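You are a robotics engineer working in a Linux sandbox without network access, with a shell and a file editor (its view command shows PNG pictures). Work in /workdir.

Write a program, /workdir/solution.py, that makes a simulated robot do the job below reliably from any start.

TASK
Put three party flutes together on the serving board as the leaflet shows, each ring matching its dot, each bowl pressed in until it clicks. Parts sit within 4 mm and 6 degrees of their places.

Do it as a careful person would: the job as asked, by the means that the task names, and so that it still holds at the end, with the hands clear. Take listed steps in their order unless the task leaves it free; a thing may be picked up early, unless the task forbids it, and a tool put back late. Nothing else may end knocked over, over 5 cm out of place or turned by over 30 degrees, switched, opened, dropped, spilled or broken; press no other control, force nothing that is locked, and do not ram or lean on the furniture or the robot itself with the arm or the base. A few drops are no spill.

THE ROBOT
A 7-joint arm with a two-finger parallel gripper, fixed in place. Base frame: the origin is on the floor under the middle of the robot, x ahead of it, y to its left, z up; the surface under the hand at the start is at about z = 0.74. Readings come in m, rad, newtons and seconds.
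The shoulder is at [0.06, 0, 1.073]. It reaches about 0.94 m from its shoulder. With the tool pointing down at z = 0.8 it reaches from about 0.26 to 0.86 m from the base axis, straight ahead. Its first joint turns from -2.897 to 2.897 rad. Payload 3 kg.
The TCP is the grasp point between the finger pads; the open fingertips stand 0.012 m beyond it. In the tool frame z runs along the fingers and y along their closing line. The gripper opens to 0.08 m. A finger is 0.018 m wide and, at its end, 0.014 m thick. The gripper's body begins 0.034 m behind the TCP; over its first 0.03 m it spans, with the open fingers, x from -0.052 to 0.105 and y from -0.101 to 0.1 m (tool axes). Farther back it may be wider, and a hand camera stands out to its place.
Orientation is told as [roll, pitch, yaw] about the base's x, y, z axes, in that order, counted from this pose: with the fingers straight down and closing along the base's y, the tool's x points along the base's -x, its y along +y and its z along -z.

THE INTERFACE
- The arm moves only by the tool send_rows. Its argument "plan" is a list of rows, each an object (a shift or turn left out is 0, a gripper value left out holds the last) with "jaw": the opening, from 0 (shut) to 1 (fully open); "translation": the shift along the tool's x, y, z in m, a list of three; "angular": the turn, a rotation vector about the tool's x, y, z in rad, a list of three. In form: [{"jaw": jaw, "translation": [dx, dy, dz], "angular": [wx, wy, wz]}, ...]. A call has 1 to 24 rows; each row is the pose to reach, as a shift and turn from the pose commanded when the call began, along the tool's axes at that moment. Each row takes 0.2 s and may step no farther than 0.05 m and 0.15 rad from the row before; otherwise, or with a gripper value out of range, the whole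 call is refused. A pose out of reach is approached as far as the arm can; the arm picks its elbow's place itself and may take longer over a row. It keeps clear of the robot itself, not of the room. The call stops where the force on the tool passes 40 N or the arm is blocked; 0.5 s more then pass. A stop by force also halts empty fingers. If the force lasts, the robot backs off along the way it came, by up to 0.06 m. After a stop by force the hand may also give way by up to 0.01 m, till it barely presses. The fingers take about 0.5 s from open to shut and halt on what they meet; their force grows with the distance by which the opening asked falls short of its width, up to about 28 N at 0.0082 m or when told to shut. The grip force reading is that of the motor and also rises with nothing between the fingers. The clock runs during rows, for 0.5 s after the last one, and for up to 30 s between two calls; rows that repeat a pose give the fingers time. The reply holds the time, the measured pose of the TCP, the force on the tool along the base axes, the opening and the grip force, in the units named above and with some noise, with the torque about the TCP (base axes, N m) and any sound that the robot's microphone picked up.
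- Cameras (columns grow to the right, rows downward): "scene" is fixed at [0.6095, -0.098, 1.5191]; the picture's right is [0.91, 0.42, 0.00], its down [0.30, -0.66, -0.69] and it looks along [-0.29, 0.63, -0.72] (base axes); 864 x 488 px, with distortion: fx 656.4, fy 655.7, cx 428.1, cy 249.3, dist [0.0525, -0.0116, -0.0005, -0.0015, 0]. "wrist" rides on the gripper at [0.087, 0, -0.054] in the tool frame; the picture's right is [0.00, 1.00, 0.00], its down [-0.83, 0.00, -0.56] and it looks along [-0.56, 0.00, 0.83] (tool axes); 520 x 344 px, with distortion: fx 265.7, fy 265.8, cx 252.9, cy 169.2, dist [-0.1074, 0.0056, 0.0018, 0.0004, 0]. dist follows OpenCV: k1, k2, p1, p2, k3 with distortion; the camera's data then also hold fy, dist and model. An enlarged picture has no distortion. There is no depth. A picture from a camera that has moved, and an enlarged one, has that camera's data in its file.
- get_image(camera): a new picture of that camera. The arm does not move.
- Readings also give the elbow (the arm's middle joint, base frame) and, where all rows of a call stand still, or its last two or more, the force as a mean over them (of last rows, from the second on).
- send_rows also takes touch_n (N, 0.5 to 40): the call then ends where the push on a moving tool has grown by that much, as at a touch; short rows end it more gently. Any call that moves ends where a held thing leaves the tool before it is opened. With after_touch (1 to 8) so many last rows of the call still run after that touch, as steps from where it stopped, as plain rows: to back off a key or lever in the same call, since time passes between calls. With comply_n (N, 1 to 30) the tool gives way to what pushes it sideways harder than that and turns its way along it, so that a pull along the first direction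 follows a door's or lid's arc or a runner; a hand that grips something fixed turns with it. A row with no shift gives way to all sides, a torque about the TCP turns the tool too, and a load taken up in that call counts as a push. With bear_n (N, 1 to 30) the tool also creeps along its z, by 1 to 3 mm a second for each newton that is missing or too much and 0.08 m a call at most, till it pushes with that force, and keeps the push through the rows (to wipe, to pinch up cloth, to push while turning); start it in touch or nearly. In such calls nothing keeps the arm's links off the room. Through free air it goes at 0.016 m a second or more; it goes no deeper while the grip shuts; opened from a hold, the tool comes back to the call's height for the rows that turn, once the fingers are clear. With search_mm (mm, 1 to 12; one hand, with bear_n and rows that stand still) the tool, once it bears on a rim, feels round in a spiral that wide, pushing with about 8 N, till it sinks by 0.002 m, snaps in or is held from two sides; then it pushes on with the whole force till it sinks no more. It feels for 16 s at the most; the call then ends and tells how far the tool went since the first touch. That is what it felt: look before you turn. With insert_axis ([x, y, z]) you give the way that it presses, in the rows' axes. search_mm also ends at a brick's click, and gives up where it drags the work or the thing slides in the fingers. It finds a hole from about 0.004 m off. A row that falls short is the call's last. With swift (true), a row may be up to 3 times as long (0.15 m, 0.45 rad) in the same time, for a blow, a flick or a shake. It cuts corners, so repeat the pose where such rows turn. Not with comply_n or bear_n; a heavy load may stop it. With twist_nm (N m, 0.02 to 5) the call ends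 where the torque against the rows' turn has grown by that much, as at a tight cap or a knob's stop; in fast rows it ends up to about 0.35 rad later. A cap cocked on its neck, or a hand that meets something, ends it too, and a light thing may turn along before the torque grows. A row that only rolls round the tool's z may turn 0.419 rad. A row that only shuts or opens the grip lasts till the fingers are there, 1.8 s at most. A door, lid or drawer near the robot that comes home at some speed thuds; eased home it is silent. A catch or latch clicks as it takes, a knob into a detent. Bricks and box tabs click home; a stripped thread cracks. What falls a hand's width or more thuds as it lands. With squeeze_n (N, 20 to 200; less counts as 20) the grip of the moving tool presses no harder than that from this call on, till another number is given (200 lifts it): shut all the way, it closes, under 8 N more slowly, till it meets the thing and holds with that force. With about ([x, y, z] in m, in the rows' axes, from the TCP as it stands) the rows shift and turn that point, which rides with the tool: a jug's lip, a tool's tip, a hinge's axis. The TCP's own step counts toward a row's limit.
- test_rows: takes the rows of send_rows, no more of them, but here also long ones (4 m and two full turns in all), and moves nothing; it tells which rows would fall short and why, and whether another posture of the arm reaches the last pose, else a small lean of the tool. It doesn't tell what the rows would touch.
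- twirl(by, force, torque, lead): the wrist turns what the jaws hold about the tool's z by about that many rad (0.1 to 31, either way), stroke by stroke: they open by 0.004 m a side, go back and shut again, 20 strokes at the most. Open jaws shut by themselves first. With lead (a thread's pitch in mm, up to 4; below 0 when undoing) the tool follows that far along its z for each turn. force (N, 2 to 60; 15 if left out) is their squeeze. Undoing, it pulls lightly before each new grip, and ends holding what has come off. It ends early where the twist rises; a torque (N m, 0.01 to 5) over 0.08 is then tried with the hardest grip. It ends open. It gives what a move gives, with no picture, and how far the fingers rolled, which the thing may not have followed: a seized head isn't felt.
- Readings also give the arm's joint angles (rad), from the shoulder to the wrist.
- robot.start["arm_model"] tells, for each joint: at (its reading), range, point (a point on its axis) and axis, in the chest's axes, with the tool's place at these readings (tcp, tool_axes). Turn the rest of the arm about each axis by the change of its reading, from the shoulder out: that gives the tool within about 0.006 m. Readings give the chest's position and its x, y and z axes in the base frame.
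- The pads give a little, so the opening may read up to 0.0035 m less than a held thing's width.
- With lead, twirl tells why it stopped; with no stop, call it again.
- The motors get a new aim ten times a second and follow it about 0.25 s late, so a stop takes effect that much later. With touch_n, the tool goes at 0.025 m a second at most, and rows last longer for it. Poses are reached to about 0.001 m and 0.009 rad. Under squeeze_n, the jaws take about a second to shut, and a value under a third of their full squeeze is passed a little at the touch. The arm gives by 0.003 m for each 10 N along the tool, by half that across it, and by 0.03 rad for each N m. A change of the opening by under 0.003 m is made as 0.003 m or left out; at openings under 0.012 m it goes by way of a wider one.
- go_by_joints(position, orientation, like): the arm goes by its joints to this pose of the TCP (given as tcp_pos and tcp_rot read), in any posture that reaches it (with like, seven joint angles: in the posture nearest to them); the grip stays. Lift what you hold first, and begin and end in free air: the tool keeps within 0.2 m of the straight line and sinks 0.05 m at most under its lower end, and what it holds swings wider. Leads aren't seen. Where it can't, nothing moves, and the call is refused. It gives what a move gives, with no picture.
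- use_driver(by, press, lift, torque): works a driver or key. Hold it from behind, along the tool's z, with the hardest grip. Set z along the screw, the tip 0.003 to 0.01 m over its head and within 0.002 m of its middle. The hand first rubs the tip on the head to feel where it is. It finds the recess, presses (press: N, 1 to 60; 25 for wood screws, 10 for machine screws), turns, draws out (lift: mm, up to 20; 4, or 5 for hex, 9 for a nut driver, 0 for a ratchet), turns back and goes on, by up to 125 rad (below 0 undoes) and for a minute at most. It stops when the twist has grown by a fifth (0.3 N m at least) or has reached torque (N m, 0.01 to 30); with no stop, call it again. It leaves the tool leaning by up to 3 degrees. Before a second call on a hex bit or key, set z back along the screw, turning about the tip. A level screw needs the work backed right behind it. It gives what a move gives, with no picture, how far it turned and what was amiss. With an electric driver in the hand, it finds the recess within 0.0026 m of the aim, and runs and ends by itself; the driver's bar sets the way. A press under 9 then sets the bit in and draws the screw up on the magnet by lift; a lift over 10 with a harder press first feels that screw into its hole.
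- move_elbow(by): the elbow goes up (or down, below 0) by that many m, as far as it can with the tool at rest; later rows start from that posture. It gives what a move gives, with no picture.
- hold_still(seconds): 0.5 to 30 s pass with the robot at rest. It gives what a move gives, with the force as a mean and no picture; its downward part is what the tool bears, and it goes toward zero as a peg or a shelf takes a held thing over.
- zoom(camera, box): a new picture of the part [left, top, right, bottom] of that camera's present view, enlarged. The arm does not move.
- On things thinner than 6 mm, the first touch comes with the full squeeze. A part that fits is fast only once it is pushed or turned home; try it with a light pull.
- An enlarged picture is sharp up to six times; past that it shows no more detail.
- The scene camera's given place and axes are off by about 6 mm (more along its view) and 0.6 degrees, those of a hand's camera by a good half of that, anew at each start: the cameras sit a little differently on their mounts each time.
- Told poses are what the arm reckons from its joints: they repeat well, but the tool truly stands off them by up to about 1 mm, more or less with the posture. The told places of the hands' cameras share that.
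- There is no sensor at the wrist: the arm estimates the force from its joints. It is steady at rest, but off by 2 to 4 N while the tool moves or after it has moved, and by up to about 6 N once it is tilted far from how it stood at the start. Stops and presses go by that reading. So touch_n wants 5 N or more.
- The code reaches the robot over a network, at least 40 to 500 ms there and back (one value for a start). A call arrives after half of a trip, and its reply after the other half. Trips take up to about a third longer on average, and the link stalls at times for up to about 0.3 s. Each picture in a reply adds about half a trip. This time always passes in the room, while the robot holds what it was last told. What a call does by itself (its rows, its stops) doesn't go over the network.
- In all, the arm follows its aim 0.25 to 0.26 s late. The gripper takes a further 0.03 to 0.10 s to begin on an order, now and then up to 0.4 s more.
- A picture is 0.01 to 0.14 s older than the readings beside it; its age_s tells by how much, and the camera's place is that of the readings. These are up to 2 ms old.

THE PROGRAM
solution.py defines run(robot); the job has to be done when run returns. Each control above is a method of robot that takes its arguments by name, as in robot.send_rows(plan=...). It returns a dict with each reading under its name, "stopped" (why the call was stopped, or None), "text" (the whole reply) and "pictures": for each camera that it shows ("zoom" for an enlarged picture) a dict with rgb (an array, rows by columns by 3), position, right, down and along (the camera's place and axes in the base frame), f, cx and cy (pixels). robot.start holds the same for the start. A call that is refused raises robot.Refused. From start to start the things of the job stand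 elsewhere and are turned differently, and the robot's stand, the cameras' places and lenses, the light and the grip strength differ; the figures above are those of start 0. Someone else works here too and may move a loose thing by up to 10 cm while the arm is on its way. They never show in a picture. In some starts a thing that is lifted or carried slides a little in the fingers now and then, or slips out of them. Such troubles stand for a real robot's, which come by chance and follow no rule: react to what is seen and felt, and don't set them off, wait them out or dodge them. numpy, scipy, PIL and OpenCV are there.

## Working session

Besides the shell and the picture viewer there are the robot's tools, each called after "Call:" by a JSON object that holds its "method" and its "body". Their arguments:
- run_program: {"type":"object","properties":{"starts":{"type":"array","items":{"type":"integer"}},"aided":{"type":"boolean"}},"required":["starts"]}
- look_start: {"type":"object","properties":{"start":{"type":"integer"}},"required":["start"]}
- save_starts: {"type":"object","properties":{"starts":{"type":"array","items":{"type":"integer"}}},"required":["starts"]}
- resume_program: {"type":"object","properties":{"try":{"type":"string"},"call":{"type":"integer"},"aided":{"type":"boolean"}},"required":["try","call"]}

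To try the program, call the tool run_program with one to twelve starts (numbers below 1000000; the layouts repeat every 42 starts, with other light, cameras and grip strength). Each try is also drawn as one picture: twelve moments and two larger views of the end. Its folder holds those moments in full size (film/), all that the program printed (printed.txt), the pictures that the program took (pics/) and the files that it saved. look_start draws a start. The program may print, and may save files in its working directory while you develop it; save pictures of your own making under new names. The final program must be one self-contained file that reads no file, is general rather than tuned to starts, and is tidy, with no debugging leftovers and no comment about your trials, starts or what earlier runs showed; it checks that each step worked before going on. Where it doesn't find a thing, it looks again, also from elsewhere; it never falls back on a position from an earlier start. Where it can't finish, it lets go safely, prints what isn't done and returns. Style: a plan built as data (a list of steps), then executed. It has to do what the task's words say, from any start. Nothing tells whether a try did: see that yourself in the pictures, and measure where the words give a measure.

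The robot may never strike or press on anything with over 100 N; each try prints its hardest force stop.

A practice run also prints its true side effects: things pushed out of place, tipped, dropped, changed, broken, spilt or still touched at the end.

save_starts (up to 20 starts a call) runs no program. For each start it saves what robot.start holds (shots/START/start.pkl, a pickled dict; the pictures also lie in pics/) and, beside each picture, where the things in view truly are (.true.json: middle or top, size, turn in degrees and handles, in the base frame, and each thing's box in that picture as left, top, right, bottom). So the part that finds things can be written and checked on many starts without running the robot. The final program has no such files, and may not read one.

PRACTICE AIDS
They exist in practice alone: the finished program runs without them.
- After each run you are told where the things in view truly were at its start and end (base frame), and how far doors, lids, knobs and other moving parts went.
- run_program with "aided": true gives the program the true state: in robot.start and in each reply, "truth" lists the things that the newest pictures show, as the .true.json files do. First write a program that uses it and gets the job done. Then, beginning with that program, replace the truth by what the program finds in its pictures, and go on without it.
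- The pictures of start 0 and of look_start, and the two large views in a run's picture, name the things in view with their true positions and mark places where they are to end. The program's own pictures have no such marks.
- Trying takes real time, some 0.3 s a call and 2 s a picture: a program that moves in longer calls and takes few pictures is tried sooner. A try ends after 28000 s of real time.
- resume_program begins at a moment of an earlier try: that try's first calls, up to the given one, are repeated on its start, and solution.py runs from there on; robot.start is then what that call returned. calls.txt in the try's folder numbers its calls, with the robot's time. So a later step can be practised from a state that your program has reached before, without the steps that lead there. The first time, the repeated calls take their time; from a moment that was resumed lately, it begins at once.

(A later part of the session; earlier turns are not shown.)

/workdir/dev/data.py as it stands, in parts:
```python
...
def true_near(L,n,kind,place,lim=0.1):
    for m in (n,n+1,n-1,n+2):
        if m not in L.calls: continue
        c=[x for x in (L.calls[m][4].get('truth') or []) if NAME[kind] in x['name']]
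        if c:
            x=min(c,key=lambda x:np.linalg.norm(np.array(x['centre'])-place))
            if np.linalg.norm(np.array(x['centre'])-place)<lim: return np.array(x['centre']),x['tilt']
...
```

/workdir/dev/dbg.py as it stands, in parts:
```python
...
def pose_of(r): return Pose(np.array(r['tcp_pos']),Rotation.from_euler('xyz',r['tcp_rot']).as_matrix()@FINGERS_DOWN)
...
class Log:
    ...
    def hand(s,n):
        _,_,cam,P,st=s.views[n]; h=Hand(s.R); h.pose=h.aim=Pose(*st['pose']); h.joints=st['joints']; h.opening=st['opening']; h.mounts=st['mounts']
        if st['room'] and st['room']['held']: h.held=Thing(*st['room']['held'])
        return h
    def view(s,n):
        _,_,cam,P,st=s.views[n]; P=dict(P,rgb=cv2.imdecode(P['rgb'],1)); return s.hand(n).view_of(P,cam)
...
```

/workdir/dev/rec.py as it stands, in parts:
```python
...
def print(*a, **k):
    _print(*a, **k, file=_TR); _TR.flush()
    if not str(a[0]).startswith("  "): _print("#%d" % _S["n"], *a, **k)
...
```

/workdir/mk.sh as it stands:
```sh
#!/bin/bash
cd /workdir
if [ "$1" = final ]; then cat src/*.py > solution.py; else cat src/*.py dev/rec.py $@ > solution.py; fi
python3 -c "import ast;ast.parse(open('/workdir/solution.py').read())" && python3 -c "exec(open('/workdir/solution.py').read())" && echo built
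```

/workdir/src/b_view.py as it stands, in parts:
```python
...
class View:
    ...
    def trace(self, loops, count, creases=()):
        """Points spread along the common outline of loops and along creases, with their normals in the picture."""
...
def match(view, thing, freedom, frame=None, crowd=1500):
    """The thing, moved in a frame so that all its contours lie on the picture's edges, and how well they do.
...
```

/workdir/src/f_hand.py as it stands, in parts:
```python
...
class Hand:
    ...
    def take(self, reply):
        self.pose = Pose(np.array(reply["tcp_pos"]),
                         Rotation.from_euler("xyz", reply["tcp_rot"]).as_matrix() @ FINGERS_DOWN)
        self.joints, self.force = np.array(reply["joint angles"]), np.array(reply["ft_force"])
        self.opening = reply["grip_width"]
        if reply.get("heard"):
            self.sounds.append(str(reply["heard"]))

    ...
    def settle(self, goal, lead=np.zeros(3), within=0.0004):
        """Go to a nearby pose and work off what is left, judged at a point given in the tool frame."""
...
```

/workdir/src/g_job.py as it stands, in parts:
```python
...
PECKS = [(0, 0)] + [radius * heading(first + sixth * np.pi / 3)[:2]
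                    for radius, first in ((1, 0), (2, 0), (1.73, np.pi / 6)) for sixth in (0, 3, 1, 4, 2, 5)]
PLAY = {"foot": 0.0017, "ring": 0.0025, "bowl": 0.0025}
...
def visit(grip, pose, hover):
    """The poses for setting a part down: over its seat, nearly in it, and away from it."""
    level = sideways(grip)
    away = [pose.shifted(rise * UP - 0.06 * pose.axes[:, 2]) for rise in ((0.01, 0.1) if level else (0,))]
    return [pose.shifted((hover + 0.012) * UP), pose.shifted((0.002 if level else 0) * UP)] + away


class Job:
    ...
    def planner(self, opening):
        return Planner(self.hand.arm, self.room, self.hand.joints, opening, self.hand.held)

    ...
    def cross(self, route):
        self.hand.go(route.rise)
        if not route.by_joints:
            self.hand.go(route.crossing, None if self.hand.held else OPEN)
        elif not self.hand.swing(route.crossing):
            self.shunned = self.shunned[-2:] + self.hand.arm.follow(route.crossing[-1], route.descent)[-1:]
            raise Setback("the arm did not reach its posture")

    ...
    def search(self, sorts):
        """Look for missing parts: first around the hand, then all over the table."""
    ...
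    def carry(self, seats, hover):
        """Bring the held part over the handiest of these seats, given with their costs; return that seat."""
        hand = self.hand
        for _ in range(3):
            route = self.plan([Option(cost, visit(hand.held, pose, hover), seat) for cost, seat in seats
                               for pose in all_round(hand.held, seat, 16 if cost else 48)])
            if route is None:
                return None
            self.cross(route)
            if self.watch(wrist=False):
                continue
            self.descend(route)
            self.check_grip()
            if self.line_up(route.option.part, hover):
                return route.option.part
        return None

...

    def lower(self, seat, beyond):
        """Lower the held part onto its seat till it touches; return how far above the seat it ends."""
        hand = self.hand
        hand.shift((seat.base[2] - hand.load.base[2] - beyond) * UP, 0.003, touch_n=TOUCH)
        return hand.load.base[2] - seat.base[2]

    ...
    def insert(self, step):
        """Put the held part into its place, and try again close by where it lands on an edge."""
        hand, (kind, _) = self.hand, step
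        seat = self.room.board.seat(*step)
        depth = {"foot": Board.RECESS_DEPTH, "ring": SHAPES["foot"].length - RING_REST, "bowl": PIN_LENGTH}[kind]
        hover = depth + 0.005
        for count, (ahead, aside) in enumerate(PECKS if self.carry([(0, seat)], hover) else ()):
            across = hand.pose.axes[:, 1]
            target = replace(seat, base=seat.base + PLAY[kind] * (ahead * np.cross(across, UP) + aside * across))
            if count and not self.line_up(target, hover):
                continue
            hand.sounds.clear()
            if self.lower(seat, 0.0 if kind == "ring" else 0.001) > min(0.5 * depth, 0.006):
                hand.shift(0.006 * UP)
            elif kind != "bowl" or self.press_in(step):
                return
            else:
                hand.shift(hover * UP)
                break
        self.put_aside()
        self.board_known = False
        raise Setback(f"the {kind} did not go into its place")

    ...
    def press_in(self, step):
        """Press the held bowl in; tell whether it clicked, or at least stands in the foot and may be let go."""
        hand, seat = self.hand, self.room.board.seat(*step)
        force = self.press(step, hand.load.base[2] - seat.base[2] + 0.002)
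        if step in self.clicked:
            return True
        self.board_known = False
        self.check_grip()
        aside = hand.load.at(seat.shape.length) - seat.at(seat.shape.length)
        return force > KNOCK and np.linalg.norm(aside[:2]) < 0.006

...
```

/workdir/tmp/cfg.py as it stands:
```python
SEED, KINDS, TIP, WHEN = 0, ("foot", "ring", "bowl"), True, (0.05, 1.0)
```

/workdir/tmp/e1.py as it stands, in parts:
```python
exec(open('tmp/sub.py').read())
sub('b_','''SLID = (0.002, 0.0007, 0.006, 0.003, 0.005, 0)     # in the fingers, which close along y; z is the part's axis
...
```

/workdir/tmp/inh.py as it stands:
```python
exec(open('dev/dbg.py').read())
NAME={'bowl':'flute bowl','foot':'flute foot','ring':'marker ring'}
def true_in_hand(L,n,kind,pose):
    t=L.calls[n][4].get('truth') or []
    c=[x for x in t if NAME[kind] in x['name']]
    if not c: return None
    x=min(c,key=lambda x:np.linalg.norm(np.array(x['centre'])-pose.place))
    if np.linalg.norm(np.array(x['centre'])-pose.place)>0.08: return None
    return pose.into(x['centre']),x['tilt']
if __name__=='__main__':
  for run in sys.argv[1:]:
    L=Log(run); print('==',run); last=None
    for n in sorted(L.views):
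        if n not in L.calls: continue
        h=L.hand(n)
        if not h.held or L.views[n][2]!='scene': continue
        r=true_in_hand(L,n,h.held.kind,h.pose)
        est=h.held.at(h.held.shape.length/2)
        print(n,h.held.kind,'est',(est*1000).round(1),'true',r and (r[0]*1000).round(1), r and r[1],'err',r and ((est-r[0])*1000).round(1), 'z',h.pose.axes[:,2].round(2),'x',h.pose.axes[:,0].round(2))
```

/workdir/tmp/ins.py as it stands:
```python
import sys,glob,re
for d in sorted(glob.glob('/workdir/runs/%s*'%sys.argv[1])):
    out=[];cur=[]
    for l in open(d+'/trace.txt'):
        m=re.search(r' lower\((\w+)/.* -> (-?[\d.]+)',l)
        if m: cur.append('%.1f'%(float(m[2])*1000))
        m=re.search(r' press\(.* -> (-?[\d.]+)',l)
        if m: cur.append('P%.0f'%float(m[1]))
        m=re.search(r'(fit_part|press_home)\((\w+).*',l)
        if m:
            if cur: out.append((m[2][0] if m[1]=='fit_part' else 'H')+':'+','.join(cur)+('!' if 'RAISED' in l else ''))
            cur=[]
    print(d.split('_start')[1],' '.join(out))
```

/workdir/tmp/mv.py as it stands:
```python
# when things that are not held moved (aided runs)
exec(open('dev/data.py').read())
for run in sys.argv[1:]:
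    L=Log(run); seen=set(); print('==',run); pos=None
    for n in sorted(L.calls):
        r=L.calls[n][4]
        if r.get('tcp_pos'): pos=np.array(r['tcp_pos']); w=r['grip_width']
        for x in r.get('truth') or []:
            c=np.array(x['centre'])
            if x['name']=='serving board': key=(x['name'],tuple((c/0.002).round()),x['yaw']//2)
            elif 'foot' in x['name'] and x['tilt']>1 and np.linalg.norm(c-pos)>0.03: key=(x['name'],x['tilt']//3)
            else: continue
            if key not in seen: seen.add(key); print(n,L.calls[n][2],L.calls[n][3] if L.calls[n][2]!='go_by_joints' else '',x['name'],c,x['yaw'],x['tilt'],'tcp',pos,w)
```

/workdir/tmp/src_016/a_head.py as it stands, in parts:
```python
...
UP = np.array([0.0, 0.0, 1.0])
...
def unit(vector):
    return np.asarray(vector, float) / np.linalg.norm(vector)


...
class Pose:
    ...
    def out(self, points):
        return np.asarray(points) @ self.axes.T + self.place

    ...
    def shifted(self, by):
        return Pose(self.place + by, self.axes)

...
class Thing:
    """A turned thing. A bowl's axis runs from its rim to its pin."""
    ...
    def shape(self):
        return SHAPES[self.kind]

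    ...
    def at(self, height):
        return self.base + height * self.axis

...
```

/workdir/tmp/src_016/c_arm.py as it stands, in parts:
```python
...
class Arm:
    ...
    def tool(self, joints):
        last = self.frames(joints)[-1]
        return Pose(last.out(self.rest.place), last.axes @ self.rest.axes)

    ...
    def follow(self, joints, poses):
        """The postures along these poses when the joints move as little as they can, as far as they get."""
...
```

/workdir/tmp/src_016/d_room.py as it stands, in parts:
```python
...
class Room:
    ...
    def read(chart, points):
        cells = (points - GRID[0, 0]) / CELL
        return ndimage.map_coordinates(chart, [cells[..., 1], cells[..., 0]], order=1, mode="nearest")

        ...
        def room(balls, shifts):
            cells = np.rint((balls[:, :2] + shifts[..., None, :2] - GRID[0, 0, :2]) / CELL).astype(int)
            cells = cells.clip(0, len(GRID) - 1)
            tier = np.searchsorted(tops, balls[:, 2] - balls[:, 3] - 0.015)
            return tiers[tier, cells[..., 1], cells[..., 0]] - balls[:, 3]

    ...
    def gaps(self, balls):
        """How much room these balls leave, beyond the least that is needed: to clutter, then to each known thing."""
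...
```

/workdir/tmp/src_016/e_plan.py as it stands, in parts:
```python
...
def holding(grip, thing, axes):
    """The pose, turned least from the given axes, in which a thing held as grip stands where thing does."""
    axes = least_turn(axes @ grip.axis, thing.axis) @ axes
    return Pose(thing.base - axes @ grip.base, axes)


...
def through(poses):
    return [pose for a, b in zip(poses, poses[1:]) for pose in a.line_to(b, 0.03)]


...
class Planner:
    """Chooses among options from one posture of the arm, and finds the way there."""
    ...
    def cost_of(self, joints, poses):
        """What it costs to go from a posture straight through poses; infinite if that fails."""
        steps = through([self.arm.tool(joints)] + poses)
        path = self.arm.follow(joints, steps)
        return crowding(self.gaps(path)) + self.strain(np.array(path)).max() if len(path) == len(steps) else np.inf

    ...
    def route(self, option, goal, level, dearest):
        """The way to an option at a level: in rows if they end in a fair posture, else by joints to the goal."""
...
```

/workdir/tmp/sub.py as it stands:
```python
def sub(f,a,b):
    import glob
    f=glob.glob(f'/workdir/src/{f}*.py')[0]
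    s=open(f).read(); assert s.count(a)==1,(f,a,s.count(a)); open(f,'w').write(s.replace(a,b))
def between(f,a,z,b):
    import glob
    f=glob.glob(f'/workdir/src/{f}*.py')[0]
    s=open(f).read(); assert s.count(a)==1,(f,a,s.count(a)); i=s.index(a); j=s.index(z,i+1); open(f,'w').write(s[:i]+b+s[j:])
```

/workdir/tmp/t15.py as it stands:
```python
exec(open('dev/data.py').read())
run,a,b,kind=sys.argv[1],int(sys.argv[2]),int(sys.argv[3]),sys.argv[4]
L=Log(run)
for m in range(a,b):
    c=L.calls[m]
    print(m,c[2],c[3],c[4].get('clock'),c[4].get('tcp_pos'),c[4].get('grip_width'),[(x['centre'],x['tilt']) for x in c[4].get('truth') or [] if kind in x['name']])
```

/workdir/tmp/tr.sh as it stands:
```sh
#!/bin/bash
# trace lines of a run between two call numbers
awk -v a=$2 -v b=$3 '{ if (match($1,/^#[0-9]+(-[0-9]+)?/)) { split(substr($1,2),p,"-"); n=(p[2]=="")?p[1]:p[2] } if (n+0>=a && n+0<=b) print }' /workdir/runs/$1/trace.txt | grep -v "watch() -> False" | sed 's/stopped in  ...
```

```bash
cd /workdir && python3 tmp/ins.py 018; grep -h "DEV drop at" runs/018*/trace.txt; tmp/tr.sh 018_start53 194 300 | grep -v "^bowl/" | cut -c1-170 | head -70; tmp/tr.sh 018_start50 288 312 | cut -c1-170
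```

```text
43 f:-0.2 f:-0.4 f:-10.6! f:-0.8 r:0.9 r:0.5 r:-0.2 b:0.8,P17 b:0.3,P16 b:-0.2,P13
47 f:-0.7 f:-0.5 f:-0.3 r:-0.0 r:-9.4! r:0.4 r:-0.1 b:1.3,P19 b:-0.2,P20 b:-0.3,P21
50 f:-1.1 f:-0.1 f:1.2 r:0.3 r:0.5 r:-9.1! r:-0.0 b:0.8,P16 b:1.1,P13! b:1.0,P10
53 f:0.3 f:-0.5 f:-0.6 r:-0.2 r:0.8 r:0.4 b:2.0,P15 b:1.0! b:2.2,P18 b:14.3,14.7,14.7,14.6,14.8,14.7,14.6,14.7,14.5,14.6,14.8,-0.0! b:2.2,P17
58 f:-0.2 f:0.5 f:0.1 r:0.7 r:0.8 r:0.4 b:1.4,P20 b:1.4,P18 b:1.9,P19
61 f:-0.2 f:-0.9 f:-0.5 r:-0.1 r:0.2 r:0.3 b:0.3,P24 b:0.5,P19 b:0.9,P17
   DEV drop at 7/31 [ 0.5228 -0.0153  0.8689] z=[ 0.57  0.82 -0.  ] x=[-0.54  0.37  0.75]
   DEV drop at 13/35 [0.6219 0.0802 0.8842] z=[0.43 0.9  0.  ] x=[-0.76  0.35  0.55]
   DEV drop at 8/31 [0.6211 0.3613 0.8708] z=[0.09 1.   0.01] x=[-0.67  0.06  0.74]
   DEV drop at 21/35 [0.4594 0.1142 0.888 ] z=[-0.92 -0.04 -0.38] x=[ 0.14 -0.96 -0.23]
   DEV drop at 15/30 [ 0.5734 -0.0347  0.8907] z=[0.52 0.85 0.03] x=[-0.85  0.52  0.06]
   DEV drop at 18/30 [0.425  0.3704 0.89  ] z=[-0.28  0.96  0.05] x=[-0.7  -0.17 -0.69]
#190-194 t=318 carry([1 bowl], 0.0170) RAISED
#178-194 t=318 fit_part(bowl, red) RAISED
put the bowl at the red dot: DEV dropped the bowl
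#194-194 t=318 cpu=0.2 plan([100]) -> Route(joints=False n=20 rise=5 z=[-0.31 -0.08 -0.95]) 
#199-199 t=328 cpu=0.2 plan([100]) -> Route(joints=False n=13 rise=0 z=[-0.09 -0.26 -0.96]) 
#202-202 t=333 cpu=0.3 plan([100]) -> Route(joints=False n=26 rise=0 z=[-0.23  0.15 -0.96]) 
#199-206 t=341 cpu=2.8 examine(('bowl', 'pink'), [0.3701 0.1295 0.759 ]) -> bowl/pink@[0.3552 0.1571 0.7832]^[ 0.422 -0.906 -0.004] 
#194-206 t=341 cpu=3.3 search([('bowl', 'pink')]) -> None 
#206-206 t=341 cpu=0.4 plan([48], 0.0800) -> Route(joints=False n=24 rise=0 z=[-0.12 -0.05 -0.99]) 
#206-214 t=358 cpu=1.4 pick([1 bowl], [1 bowl]) -> True w=0.0435 q=[ 0.09  0.18  0.19  2.81 -0.16  0.28 -1.56]
#214-214 t=358 cpu=0.7 plan([48]) -> Route(joints=False n=35 rise=1 z=[-0.61  0.79  0.01]) 
#220-221 t=369 cpu=1.0 check_grip() -> None bowl/pink@[-0.0557  0.      0.0044]^[ 1.    -0.    -0.005]
#214-225 t=374 cpu=1.9 carry([1 bowl], 0.0170) -> bowl/pink@[0.5392 0.0903 0.923 ]^[-0. -0. -1.] q=[-0.69  0.96  0.61  1.71  0.55  1.79 -2.44]
#226 stop=row 6: TOUCH heard=None F=[-2.5, -2.8, 0.0]
#225-226 t=376 cpu=0.0 lower(bowl/pink@[0.5392 0.0903 0.923 ]^[-0. -0. -1.], 0.0010) -> 0.0020 [-2.5 -2.8  0. ]
#230 stop=None heard=snap F=[-3.0, -5.1, 15.2]
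#226-231 t=380 cpu=0.0 press(('bowl', 'red'), 0.0040) -> 15.2000 [-2.1 -3.9  2.6]
#234-234 t=384 cpu=0.6 sits(view, ('bowl', 'red')) -> True 
#194-234 t=384 cpu=7.2 fit_part(bowl, red) -> None 
#234-234 t=384 cpu=3.4 plan([96], 0.0800) -> None 
#234-234 t=384 cpu=3.4 pick([2 bowl], [1 bowl]) -> False w=0.0595 q=[-0.68  1.08  0.58  1.47  0.5   1.92 -2.39]
#234-234 t=384 cpu=0.5 plan([168], 0.0400) -> Route(joints=False n=13 rise=6 z=[ 0. -0. -1.]) 
#234-246 t=404 cpu=1.6 pick([1 bowl], [7 bowl]) -> True w=0.0125 q=[-0.76  0.2   0.41  2.4  -0.15  0.56 -2.06]
#246-246 t=404 cpu=0.3 plan([608]) -> Route(joints=False n=7 rise=1 z=[ 0.  0. -1.]) 
#251-252 t=409 cpu=1.1 check_grip() -> None bowl/pink@[0.0004 0.     0.1386]^[-0.002  0.    -1.   ]
#246-256 t=414 cpu=1.6 carry([36 bowl], 0.0060) -> bowl/pink@[ 0.56  -0.22   0.739]^[0. 0. 1.] q=[-0.75  0.3   0.33  2.23 -0.16  0.64 -1.88]
#257 stop=row 5: TOUCH heard=None F=[0.4, -2.5, 0.8]
#256-257 t=416 cpu=0.0 lower(bowl/pink@[ 0.56  -0.22   0.739]^[0. 0. 1.], 0.0120) -> 0.0010 [ 0.4 -2.5  0.8]
#246-259 t=418 cpu=1.6 put_aside() -> None 
#234-259 t=418 fit_part(bowl, teal) RAISED
put the bowl at the teal dot: a bowl had to be put elsewhere first
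#259-259 t=418 cpu=1.2 plan([96], 0.0800) -> Route(joints=True n=10 rise=1 z=[ 0.61  0.79 -0.  ]) 
#259-279 t=445 cpu=2.3 pick([2 bowl], [1 bowl]) -> True w=0.0432 q=[-0.08  1.15 -0.78  1.92  1.96  2.19  0.41]
#279-279 t=445 cpu=18.2 plan([48]) -> Route(joints=False n=68 rise=7 z=[ 0.61 -0.79  0.  ]) 
#286-287 t=484 cpu=0.9 check_grip() -> None bowl/pink@[-0.0553  0.      0.0024]^[ 1.     0.    -0.003]
#279-288 t=486 cpu=19.3 carry([1 bowl], 0.0170) -> bowl/pink@[0.4527 0.0741 0.923 ]^[-0. -0. -1.] q=[ 0.87  0.39 -0.12  2.58 -1.46  1.54 -3.32]
#289 stop=row 7: TOUCH heard=None F=[-3.0, -1.0, -0.9]
#288-289 t=489 cpu=0.0 lower(bowl/pink@[0.4527 0.0741 0.923 ]^[-0. -0. -1.], 0.0010) -> 0.0022 [-3.  -1.  -0.9]
#293 stop=None heard=snap F=[-4.0, -0.6, 18.4]
#289-294 t=493 cpu=0.0 press(('bowl', 'teal'), 0.0042) -> 18.4000 [-2.7 -0.6  3.6]
#297-297 t=496 cpu=0.6 sits(view, ('bowl', 'teal')) -> True 
#259-297 t=496 cpu=22.2 fit_part(bowl, teal) -> None 
#297-297 t=496 cpu=0.6 plan([48], 0.0800) -> Route(joints=False n=59 rise=4 z=[ 0.13  0.99 -0.  ]) 
#294-295 t=463 cpu=0.9 check_grip() -> None bowl/pink@[-0.056   0.      0.0057]^[ 1.    -0.     0.003]
#287-299 t=468 cpu=1.8 carry([1 bowl], 0.0170) -> bowl/pink@[0.5015 0.5324 0.9239]^[-0. -0. -1.] q=[ 0.63  0.65  0.07  2.02  2.32  1.2  -2.83]
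#299-300 t=470 cpu=0.0 lower(bowl/pink@[0.5015 0.5324 0.9239]^[-0. -0. -1.], 0.0010) -> 0.0011 [-4.6 -1.2 -2. ]
#306 stop=None heard=snap F=[-6.1, -1.7, 13.0]
#300-307 t=476 cpu=0.0 press(('bowl', 'teal'), 0.0031) -> 13.0000 [-5.8  0.4 -4.3]
#310-310 t=479 cpu=0.6 sits(view, ('bowl', 'teal')) -> None 
#276-310 t=479 fit_part(bowl, teal) RAISED
put the bowl at the teal dot: the bowl was not seen in its place
#310-310 t=479 cpu=0.3 plan([100]) -> Route(joints=False n=22 rise=6 z=[-0.28 -0.15 -0.95]) 
```

```bash
cd /workdir && tmp/tr.sh 018_start53 297 431 | grep -v "^bowl/\|TOUCH\|lower(" | cut -c1-170 | head -30; python3 tmp/t15.py 018_start53 306 332 bowl | cut -c1-230; python3 tmp/t15.py 018_start53 368 380 bowl | cut -c1-230; python3 tmp/inh.py 018_start53 018_start50 | grep -v "ring\|foot" | cut -c1-130
```

```text
#297-297 t=496 cpu=0.6 sits(view, ('bowl', 'teal')) -> True 
#259-297 t=496 cpu=22.2 fit_part(bowl, teal) -> None 
#297-297 t=496 cpu=0.6 plan([48], 0.0800) -> Route(joints=False n=59 rise=4 z=[ 0.13  0.99 -0.  ]) 
#297-309 t=524 cpu=1.7 pick([1 bowl], [1 bowl]) -> True w=0.0432 q=[-0.08  0.98 -0.59  2.    1.36  2.1   0.12]
#309-309 t=524 cpu=2.1 plan([48]) -> Route(joints=False n=30 rise=4 z=[-0.26  0.97 -0.  ]) 
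#315-316 t=537 cpu=0.9 check_grip() -> None bowl/pink@[-0.0565  0.      0.0034]^[ 1.    -0.     0.002]
#309-320 t=542 cpu=3.1 carry([1 bowl], 0.0170) -> bowl/pink@[0.3662 0.0579 0.923 ]^[-0. -0. -1.] q=[-0.    0.47 -0.39  2.46  0.99  1.85 -3.04]
#375-375 t=592 cpu=2.7 plan([608]) -> Route(joints=False n=45 rise=6 z=[ 0.92 -0.38  0.  ]) 
#381-382 t=612 cpu=0.9 check_grip() -> None bowl/pink@[-0.0551 -0.      0.0022]^[ 1.    -0.     0.003]
#375-386 t=616 cpu=3.7 carry([36 bowl], 0.0060) -> bowl/pink@[0.5   0.32  0.739]^[0. 0. 1.] q=[ 0.95  0.78  0.07  2.13 -1.76  1.58 -0.24]
#375-389 t=620 cpu=3.7 put_aside() -> None 
#297-389 t=620 fit_part(bowl, purple) RAISED
put the bowl at the purple dot: the bowl did not go into its place
#389-389 t=620 cpu=0.3 plan([100]) -> Route(joints=False n=31 rise=7 z=[-0.06  0.32 -0.95]) 
#394-394 t=632 cpu=0.5 sits(view, ('bowl', 'red')) -> True 
#394-394 t=632 cpu=0.6 sits(view, ('bowl', 'teal')) -> True 
#394-394 t=632 cpu=0.0 sits(view, ('bowl', 'purple')) -> False 
#394-394 t=632 cpu=0.0 sits(view, ('ring', 'red')) -> True 
#394-394 t=632 cpu=0.0 sits(view, ('ring', 'teal')) -> True 
#394-394 t=632 cpu=0.0 sits(view, ('ring', 'purple')) -> True 
#394-394 t=632 cpu=0.4 sits(view, ('foot', 'red')) -> None 
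#394-394 t=632 cpu=0.4 sits(view, ('foot', 'teal')) -> True 
#394-394 t=632 cpu=0.4 sits(view, ('foot', 'purple')) -> True 
#389-394 t=632 cpu=2.8 inspect_board() -> None board [0.4508 0.0844 0.757 ] -169.41 ('red', 'teal', 'purple')
#394-394 t=632 cpu=0.3 plan([48], 0.0800) -> Route(joints=False n=31 rise=0 z=[ 0.97 -0.26 -0.  ]) 
#394-404 t=656 cpu=1.5 pick([1 bowl], [1 bowl]) -> True w=0.0432 q=[ 0.88  0.77  0.1   2.2  -1.93  1.57 -0.2 ]
#404-404 t=656 cpu=1.2 plan([48]) -> Route(joints=False n=31 rise=2 z=[ 0.38 -0.92  0.01]) 
#411-412 t=672 cpu=0.9 check_grip() -> None bowl/pink@[-0.0558  0.      0.0024]^[ 1.    -0.    -0.006]
#404-416 t=677 cpu=2.2 carry([1 bowl], 0.0170) -> bowl/pink@[0.3662 0.0579 0.923 ]^[-0. -0. -1.] q=[ 0.68  0.38  0.17  2.62 -1.14  1.7  -3.25]
#421 stop=None heard=snap F=[-3.7, 0.2, 16.7]
306 get_image {'camera': 'wrist'} None None None [([0.484, -0.085, 0.816], 180), ([0.453, 0.075, 0.848], 0), ([0.54, 0.09, 0.848], 0)]
307 send_rows {'touch_n': 14} 521.2 [0.484, -0.0849, 0.7971] 0.08 [([0.484, -0.085, 0.816], 180), ([0.453, 0.075, 0.848], 0), ([0.54, 0.09, 0.848], 0)]
308 send_rows {'touch_n': 14} 522.0 [0.4839, -0.0851, 0.7941] 0.08 [([0.484, -0.085, 0.816], 180), ([0.453, 0.075, 0.848], 0), ([0.54, 0.09, 0.848], 0)]
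309 send_rows {} 523.7 [0.4835, -0.0853, 0.7943] 0.0432 [([0.484, -0.085, 0.816], 180), ([0.453, 0.075, 0.848], 0), ([0.54, 0.09, 0.848], 0)]
310 send_rows {} 527.2 [0.484, -0.0856, 0.9159] 0.0432 [([0.484, -0.085, 0.938], 180), ([0.453, 0.075, 0.848], 0), ([0.54, 0.09, 0.848], 0)]
311 send_rows {} 532.6 [0.4372, -0.031, 0.9651] 0.0432 [([0.433, -0.031, 0.945], 12), ([0.453, 0.075, 0.848], 0), ([0.54, 0.09, 0.848], 0)]
312 send_rows {} 534.4 [0.3664, 0.0564, 0.9638] 0.0432 [([0.367, 0.057, 0.943], 0), ([0.453, 0.075, 0.848], 0), ([0.54, 0.09, 0.848], 0)]
313 get_image {'camera': 'scene'} None None None [([0.366, 0.057, 0.943], 0), ([0.453, 0.075, 0.848], 0), ([0.54, 0.09, 0.848], 0)]
314 send_rows {} 535.8 [0.366, 0.0556, 0.9186] 0.0432 [([0.366, 0.056, 0.898], 0), ([0.453, 0.075, 0.848], 0), ([0.54, 0.09, 0.848], 0)]
315 send_rows {'touch_n': 14} 537.2 [0.3666, 0.0557, 0.8964] 0.0432 [([0.367, 0.056, 0.875], 0), ([0.453, 0.075, 0.848], 0), ([0.54, 0.09, 0.848], 0)]
316 get_image {'camera': 'wrist'} None None None [([0.367, 0.056, 0.875], 0), ([0.453, 0.075, 0.848], 0), ([0.54, 0.09, 0.848], 0)]
317 send_rows {'touch_n': 14} 539.4 [0.3675, 0.0548, 0.8832] 0.0432 [([0.368, 0.056, 0.862], 0), ([0.453, 0.075, 0.848], 0), ([0.54, 0.09, 0.848], 0)]
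318 send_rows {'touch_n': 14} 540.2 [0.3672, 0.054, 0.8845] 0.0432 [([0.367, 0.055, 0.863], 0), ([0.453, 0.075, 0.848], 0), ([0.54, 0.09, 0.848], 0)]
319 send_rows {'touch_n': 14} 541.0 [0.3663, 0.0543, 0.8834] 0.0432 [([0.366, 0.055, 0.862], 0), ([0.453, 0.075, 0.848], 0), ([0.54, 0.09, 0.848], 0)]
320 send_rows {'touch_n': 14} 541.8 [0.3664, 0.0542, 0.8835] 0.0432 [([0.367, 0.055, 0.862], 0), ([0.453, 0.075, 0.848], 0), ([0.54, 0.09, 0.848], 0)]
321 send_rows {'touch_n': 7} 543.0 [0.3668, 0.0541, 0.8808] 0.0432 [([0.367, 0.055, 0.86], 0), ([0.453, 0.075, 0.848], 0), ([0.54, 0.09, 0.848], 0)]
322 send_rows {} 543.9 [0.3668, 0.0542, 0.8865] 0.0432 [([0.367, 0.055, 0.865], 0), ([0.453, 0.075, 0.848], 0), ([0.54, 0.09, 0.848], 0)]
323 send_rows {'touch_n': 14} 544.7 [0.3681, 0.0521, 0.8844] 0.0432 [([0.368, 0.053, 0.863], 0), ([0.453, 0.075, 0.848], 0), ([0.54, 0.09, 0.848], 0)]
324 send_rows {'touch_n': 14} 545.5 [0.3669, 0.0522, 0.8832] 0.0432 [([0.367, 0.053, 0.862], 0), ([0.453, 0.075, 0.848], 0), ([0.54, 0.09, 0.848], 0)]
325 send_rows {'touch_n': 14} 546.3 [0.3673, 0.0521, 0.8832] 0.0432 [([0.368, 0.053, 0.862], 0), ([0.453, 0.075, 0.848], 0), ([0.54, 0.09, 0.848], 0)]
326 send_rows {'touch_n': 14} 547.1 [0.3686, 0.0519, 0.8838] 0.0432 [([0.369, 0.053, 0.863], 0), ([0.453, 0.075, 0.848], 0), ([0.54, 0.09, 0.848], 0)]
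327 send_rows {'touch_n': 7} 548.4 [0.3685, 0.0519, 0.8812] 0.0432 [([0.369, 0.053, 0.86], 0), ([0.453, 0.075, 0.848], 0), ([0.54, 0.09, 0.848], 0)]
328 send_rows {} 549.2 [0.3677, 0.0519, 0.8868] 0.0432 [([0.368, 0.053, 0.866], 0), ([0.453, 0.075, 0.848], 0), ([0.54, 0.09, 0.848], 0)]
329 send_rows {'touch_n': 14} 550.1 [0.3646, 0.0557, 0.8837] 0.0432 [([0.365, 0.056, 0.863], 0), ([0.453, 0.075, 0.848], 0), ([0.54, 0.09, 0.848], 0)]
330 send_rows {'touch_n': 14} 550.9 [0.366, 0.055, 0.8839] 0.0432 [([0.366, 0.056, 0.863], 0), ([0.453, 0.075, 0.848], 0), ([0.54, 0.09, 0.848], 0)]
331 send_rows {'touch_n': 14} 551.7 [0.3648, 0.0557, 0.8828] 0.0432 [([0.365, 0.056, 0.862], 0), ([0.453, 0.075, 0.848], 0), ([0.54, 0.09, 0.848], 0)]
368 send_rows {'touch_n': 7} 585.9 [0.3628, 0.0531, 0.8811] 0.0432 [([0.363, 0.054, 0.86], 0), ([0.453, 0.075, 0.848], 0), ([0.54, 0.09, 0.848], 0)]
369 send_rows {} 586.7 [0.3627, 0.053, 0.887] 0.0432 [([0.363, 0.054, 0.866], 0), ([0.453, 0.075, 0.848], 0), ([0.54, 0.09, 0.848], 0)]
370 send_rows {'touch_n': 14} 587.6 [0.366, 0.0505, 0.8839] 0.0432 [([0.366, 0.051, 0.863], 0), ([0.453, 0.075, 0.848], 0), ([0.54, 0.09, 0.848], 0)]
371 send_rows {'touch_n': 14} 588.4 [0.366, 0.0503, 0.8829] 0.0432 [([0.366, 0.051, 0.862], 0), ([0.453, 0.075, 0.848], 0), ([0.54, 0.09, 0.848], 0)]
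372 send_rows {'touch_n': 14} 589.2 [0.3659, 0.0495, 0.8838] 0.0432 [([0.366, 0.05, 0.863], 0), ([0.453, 0.075, 0.848], 0), ([0.54, 0.09, 0.848], 0)]
373 send_rows {'touch_n': 14} 590.0 [0.3652, 0.0507, 0.8838] 0.0432 [([0.365, 0.052, 0.863], 0), ([0.453, 0.075, 0.848], 0), ([0.54, 0.09, 0.848], 0)]
374 send_rows {'touch_n': 7} 591.3 [0.3651, 0.0505, 0.8813] 0.0432 [([0.365, 0.051, 0.86], 0), ([0.453, 0.075, 0.848], 0), ([0.54, 0.09, 0.848], 0)]
375 send_rows {} 592.1 [0.3651, 0.0509, 0.8866] 0.0432 [([0.365, 0.051, 0.866], 0), ([0.453, 0.075, 0.848], 0), ([0.54, 0.09, 0.848], 0)]
376 send_rows {} 596.6 [0.3658, 0.0509, 1.0536] 0.0432 [([0.366, 0.052, 1.032], 0), ([0.453, 0.075, 0.848], 0), ([0.54, 0.09, 0.848], 0)]
377 send_rows {} 602.1 [0.4712, 0.0124, 1.028] 0.0432 [([0.48, -0.007, 1.029], 92), ([0.453, 0.075, 0.848], 0), ([0.54, 0.09, 0.848], 0)]
378 send_rows {} 606.9 [0.4979, 0.3216, 1.0039] 0.0432 [([0.499, 0.321, 1.026], 180), ([0.453, 0.075, 0.848], 0), ([0.54, 0.09, 0.848], 0)]
379 get_image {'camera': 'scene'} None None None [([0.499, 0.321, 1.026], 180), ([0.453, 0.075, 0.848], 0), ([0.54, 0.09, 0.848], 0)]
== 018_start53
218 bowl est [20.6  0.   2.1] true [19.9 -0.4  3.1] 1 err [ 0.7  0.4 -1. ] z [-0.61  0.8   0.01] x [-0.  0. -1.]
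249 bowl est [ 0.4  0.  63.5] true [ 0.7  0.3 62.6] 179 err [-0.3 -0.3  0.9] z [-0.  0. -1.] x [ 0.01 -1.   -0.  ]
284 bowl est [20.9 -0.   2. ] true [20.6 -0.1  1.3] 0 err [0.3 0.1 0.7] z [ 0.61 -0.79  0.  ] x [ 0.  0. -1.]
313 bowl est [20.9 -0.   2.4] true [20.8  0.2  0.9] 0 err [ 0.1 -0.2  1.5] z [-0.26  0.97 -0.01] x [ 0.   -0.01 -1.  ]
379 bowl est [19.5  0.   3.6] true [22.1  0.3  1.2] 180 err [-2.6 -0.3  2.4] z [ 0.92 -0.38 -0.  ] x [0.01 0.   1.  ]
409 bowl est [20.4  0.   1.6] true [20.7  0.3  0.4] 1 err [-0.3 -0.3  1.2] z [ 0.38 -0.92 -0.  ] x [ 0.  0. -1.]
== 018_start50
258 bowl est [21.2 -0.   2.1] true [20.2 -0.5  2.2] 0 err [ 1.   0.5 -0.1] z [0.87 0.5  0.  ] x [ 0.  0. -1.]
292 bowl est [20.8  0.   2.3] true [19.7 -0.5  3.4] 0 err [ 1.1  0.5 -1. ] z [ 0.13  0.99 -0.  ] x [ 0. -0. -1.]
348 bowl est [20.5  0.   2.2] true [20.1 -0.5  0.7] 0 err [0.4 0.5 1.5] z [-0.13  0.99 -0.  ] x [-0. -0. -1.]
```

```bash
cd /workdir && cat > tmp/t18.py <<'E'
exec(open('dev/data.py').read())
L=Log('018_start53'); n=316
h=L.hand(n); r=L.room(n); h.held=Thing('bowl','pink',np.array([-0.0565,0,0.0034]),unit([1,0,0.002]))
seat=r.board.seat('bowl','purple'); print([(t.kind,t.colour) for t in r.loose+r.seats])
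h.take(L.calls[322][4])
for ahead,aside in PECKS:
    across=h.pose.axes[:,1]
    t=replace(seat,base=seat.base+0.0025*(ahead*np.cross(across,UP)+aside*across))
    P=Planner(h.arm,r,h.joints,h.opening+0.016,h.held)
    pose=holding(h.held,t,h.pose.axes); V=visit(h.held,pose,0.017)
    steps=through([h.arm.tool(h.joints)]+V); path=h.arm.follow(h.joints,steps); print(t.base[:2],len(steps),len(path),P.gaps(path).round(3))
E
python3 tmp/t18.py; python3 tmp/mv.py 018_start53 | cut -c1-200 | tail -20; cat > tmp/t19.py <<'E'
# nominal seat and release place of each foot against where it truly stands when its bowl comes
exec(open('dev/data.py').read())
import re
A=[]
for run in sorted(glob.glob('runs/016*')+glob.glob('runs/018*')):
    L=Log(os.path.basename(run)); last=None; T=open(run+'/trace.txt').read()
    nb=[int(m[1]) for m in re.finditer(r'#(\d+)-(\d+) .*fit_part\(bowl',T)]
    if not nb: continue
    for l in T.split('\n'):
        m=re.search(r'#(\d+)-(\d+) .*(check_grip|lower\(foot|fit_part\(foot, (\w+)\) ->)',l)
        if not m: continue
        if m[3]=='check_grip': held=np.array(re.search(r'@\[(.*?)\]',l)[1].split(),float)
        elif m[3].startswith('lower'): at=pose_of(L.calls[int(m[2])][4]).out(held)
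        else:
            n=int(m[2]); r=L.room(n); seat=r.board.seat('foot',m[4]); v=L.view(n)
            seen=match(v,seat,(0.002,0.002,0,0,0,0))[0]
            tr=next((t for k in range(nb[0],n,-1) for t in [true_near(L,k,'foot',seat.at(0.016),0.01)] if t),None)
            if tr: A.append([(x-tr[0])[:2]*1000 for x in (seat.base,at,seen.base,(at+seen.base)/2)])
A=np.linalg.norm(np.array(A),axis=-1); print(A.round(1).T); print(np.sqrt((A**2).mean(0)),A.max(0))
E
python3 tmp/t19.py
```

```text
[('bowl', 'pink'), ('bowl', 'pink'), ('foot', 'gold'), ('foot', 'gold'), ('foot', 'gold'), ('ring', 'purple'), ('ring', 'red'), ('ring', 'teal')]
[0.3662 0.0579] 9 9 [0.029 0.024 0.701 0.005 0.053 0.002 0.011 0.069 0.052 0.024 0.091 0.064 0.088]
[0.3655 0.0604] 9 9 [ 0.029  0.024  0.702  0.005  0.052 -0.     0.01   0.069  0.051  0.022  0.09   0.063  0.087]
[0.3669 0.0555] 9 9 [0.029 0.024 0.701 0.005 0.054 0.004 0.011 0.07  0.04  0.027 0.092 0.065 0.088]
[0.3638 0.0586] 9 9 [0.027 0.024 0.701 0.005 0.055 0.001 0.01  0.071 0.051 0.023 0.092 0.064 0.085]
[0.3686 0.0573] 9 9 [0.031 0.024 0.701 0.005 0.051 0.002 0.011 0.068 0.052 0.026 0.09  0.064 0.09 ]
[0.3644 0.0562] 9 9 [0.027 0.024 0.701 0.005 0.055 0.003 0.011 0.071 0.053 0.026 0.093 0.065 0.086]
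[0.368  0.0597] 9 9 [0.031 0.024 0.702 0.005 0.05  0.001 0.01  0.067 0.051 0.023 0.089 0.063 0.089]
[0.3649 0.0628] 9 9 [ 0.029  0.024  0.702  0.005  0.052 -0.003  0.009  0.068  0.049  0.02   0.09   0.062  0.086]
[0.3675 0.0531] 9 9 [0.029 0.024 0.701 0.007 0.055 0.004 0.012 0.071 0.041 0.029 0.092 0.066 0.089]
[0.3614 0.0592] 9 9 [ 0.025  0.024  0.701  0.005  0.056 -0.     0.01   0.072  0.051  0.022  0.093  0.063  0.083]
[0.371  0.0567] 9 9 [ 0.032  0.024  0.701  0.005  0.05  -0.     0.011  0.067  0.04   0.027  0.089  0.063  0.093]
[0.3627 0.0544] 9 9 [0.025 0.024 0.7   0.006 0.058 0.005 0.011 0.073 0.04  0.027 0.095 0.065 0.084]
[0.3697 0.0615] 9 9 [ 0.033  0.024  0.702  0.005  0.048 -0.001  0.01   0.065  0.048  0.022  0.088  0.061  0.091]
[0.3631 0.061 ] 9 9 [ 0.027  0.024  0.701  0.005  0.054 -0.001  0.009  0.07   0.05   0.021  0.092  0.063  0.084]
[0.3693 0.0549] 9 9 [0.031 0.024 0.701 0.006 0.052 0.002 0.012 0.069 0.041 0.028 0.09  0.066 0.091]
[0.362  0.0568] 9 9 [0.025 0.024 0.701 0.005 0.057 0.002 0.01  0.073 0.052 0.024 0.094 0.064 0.083]
[0.3704 0.0591] 9 9 [ 0.033  0.024  0.702  0.005  0.049 -0.001  0.01   0.066  0.049  0.024  0.088  0.062  0.092]
[0.3651 0.0538] 9 9 [0.027 0.024 0.7   0.006 0.056 0.006 0.012 0.072 0.041 0.028 0.093 0.066 0.087]
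[0.3673 0.0621] 9 9 [ 0.031  0.024  0.702  0.005  0.05  -0.001  0.009  0.067  0.05   0.021  0.089  0.062  0.089]
== 018_start53
1 send_rows {} serving board [0.451 0.084 0.749] -170.0 0 tcp [0.4273 0.4086 1.1422] 0.08
295 send_rows {} flute foot [0.453 0.074 0.769] -73.0 3 tcp [0.452  0.0761 0.8686] 0.0589
[[0.4 0.8 0.8 0.4 0.1 1.7 0.7 0.2 0.3 0.7 0.5 0.9 0.9 0.9 0.7 1.  1.  0.2 0.5 0.5 0.6 0.8 0.9 0.3 0.2 0.5 0.2 0.9 0.3 0.5 0.7]
 [0.9 0.5 1.  0.2 0.6 0.3 0.2 0.6 0.3 0.2 0.5 1.1 1.2 0.3 0.8 0.2 0.4 0.1 0.3 0.4 0.7 0.4 0.6 0.6 0.8 0.1 0.7 1.1 0.5 0.8 0.7]
 [0.6 0.5 1.1 1.  0.7 0.7 0.5 0.9 1.3 0.1 0.9 3.2 1.7 1.1 0.9 0.9 0.2 0.3 0.5 0.9 1.  0.8 0.6 0.6 0.9 0.4 1.3 0.1 0.8 0.5 1. ]
 [0.8 0.5 1.  0.6 0.7 0.3 0.3 0.6 0.8 0.  0.7 2.  1.4 0.6 0.8 0.6 0.3 0.2 0.2 0.6 0.8 0.6 0.3 0.5 0.9 0.1 1.  0.6 0.7 0.7 0.8]]
[0.6949 0.6346 1.0023 0.7434] [1.7352 1.1634 3.1771 2.0285]
```

```bash
cd /workdir && python3 - <<'E'
exec(open('tmp/sub.py').read())
between('g_','''            if self.line_up(route.option.part, hover):''','''    def lower(self''','''            seat = route.option.part
            poses = visit(hand.held, holding(hand.held, seat, hand.pose.axes), hover)
            if self.planner(hand.opening + 0.016).cost_of(hand.joints, poses) < np.inf:
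                self.line_up(seat, hover)
                return seat
        return None

    def line_up(self, seat, hover):
        """Hold the part exactly over a nearby seat."""
        hand = self.hand
        pose = holding(hand.held, seat, hand.pose.axes)
        hand.settle(pose.shifted(hover * UP), hand.held.at(seat.shape.length if seat.axis[2] < -0.9 else 0))

''')
between('g_','''            target = replace(seat, base=seat.base + PLAY''','''            hand.sounds.clear()''','''            offset = PLAY[kind] * (ahead * np.cross(across, UP) + aside * across)
            if count:
                self.line_up(replace(seat, base=seat.base + offset), hover)
''')
sub('g_','np.linalg.norm(aside[:2]) < 0.006','np.linalg.norm(aside[:2]) < 0.0045')
E
echo 'SEED, KINDS, TIP, WHEN = 1, ("foot", "ring", "bowl"), False, (0.45, 1.0)' > tmp/cfg.py; ./mk.sh tmp/cfg.py dev/drop.py; rm -f trace.txt
```

```text
built
```

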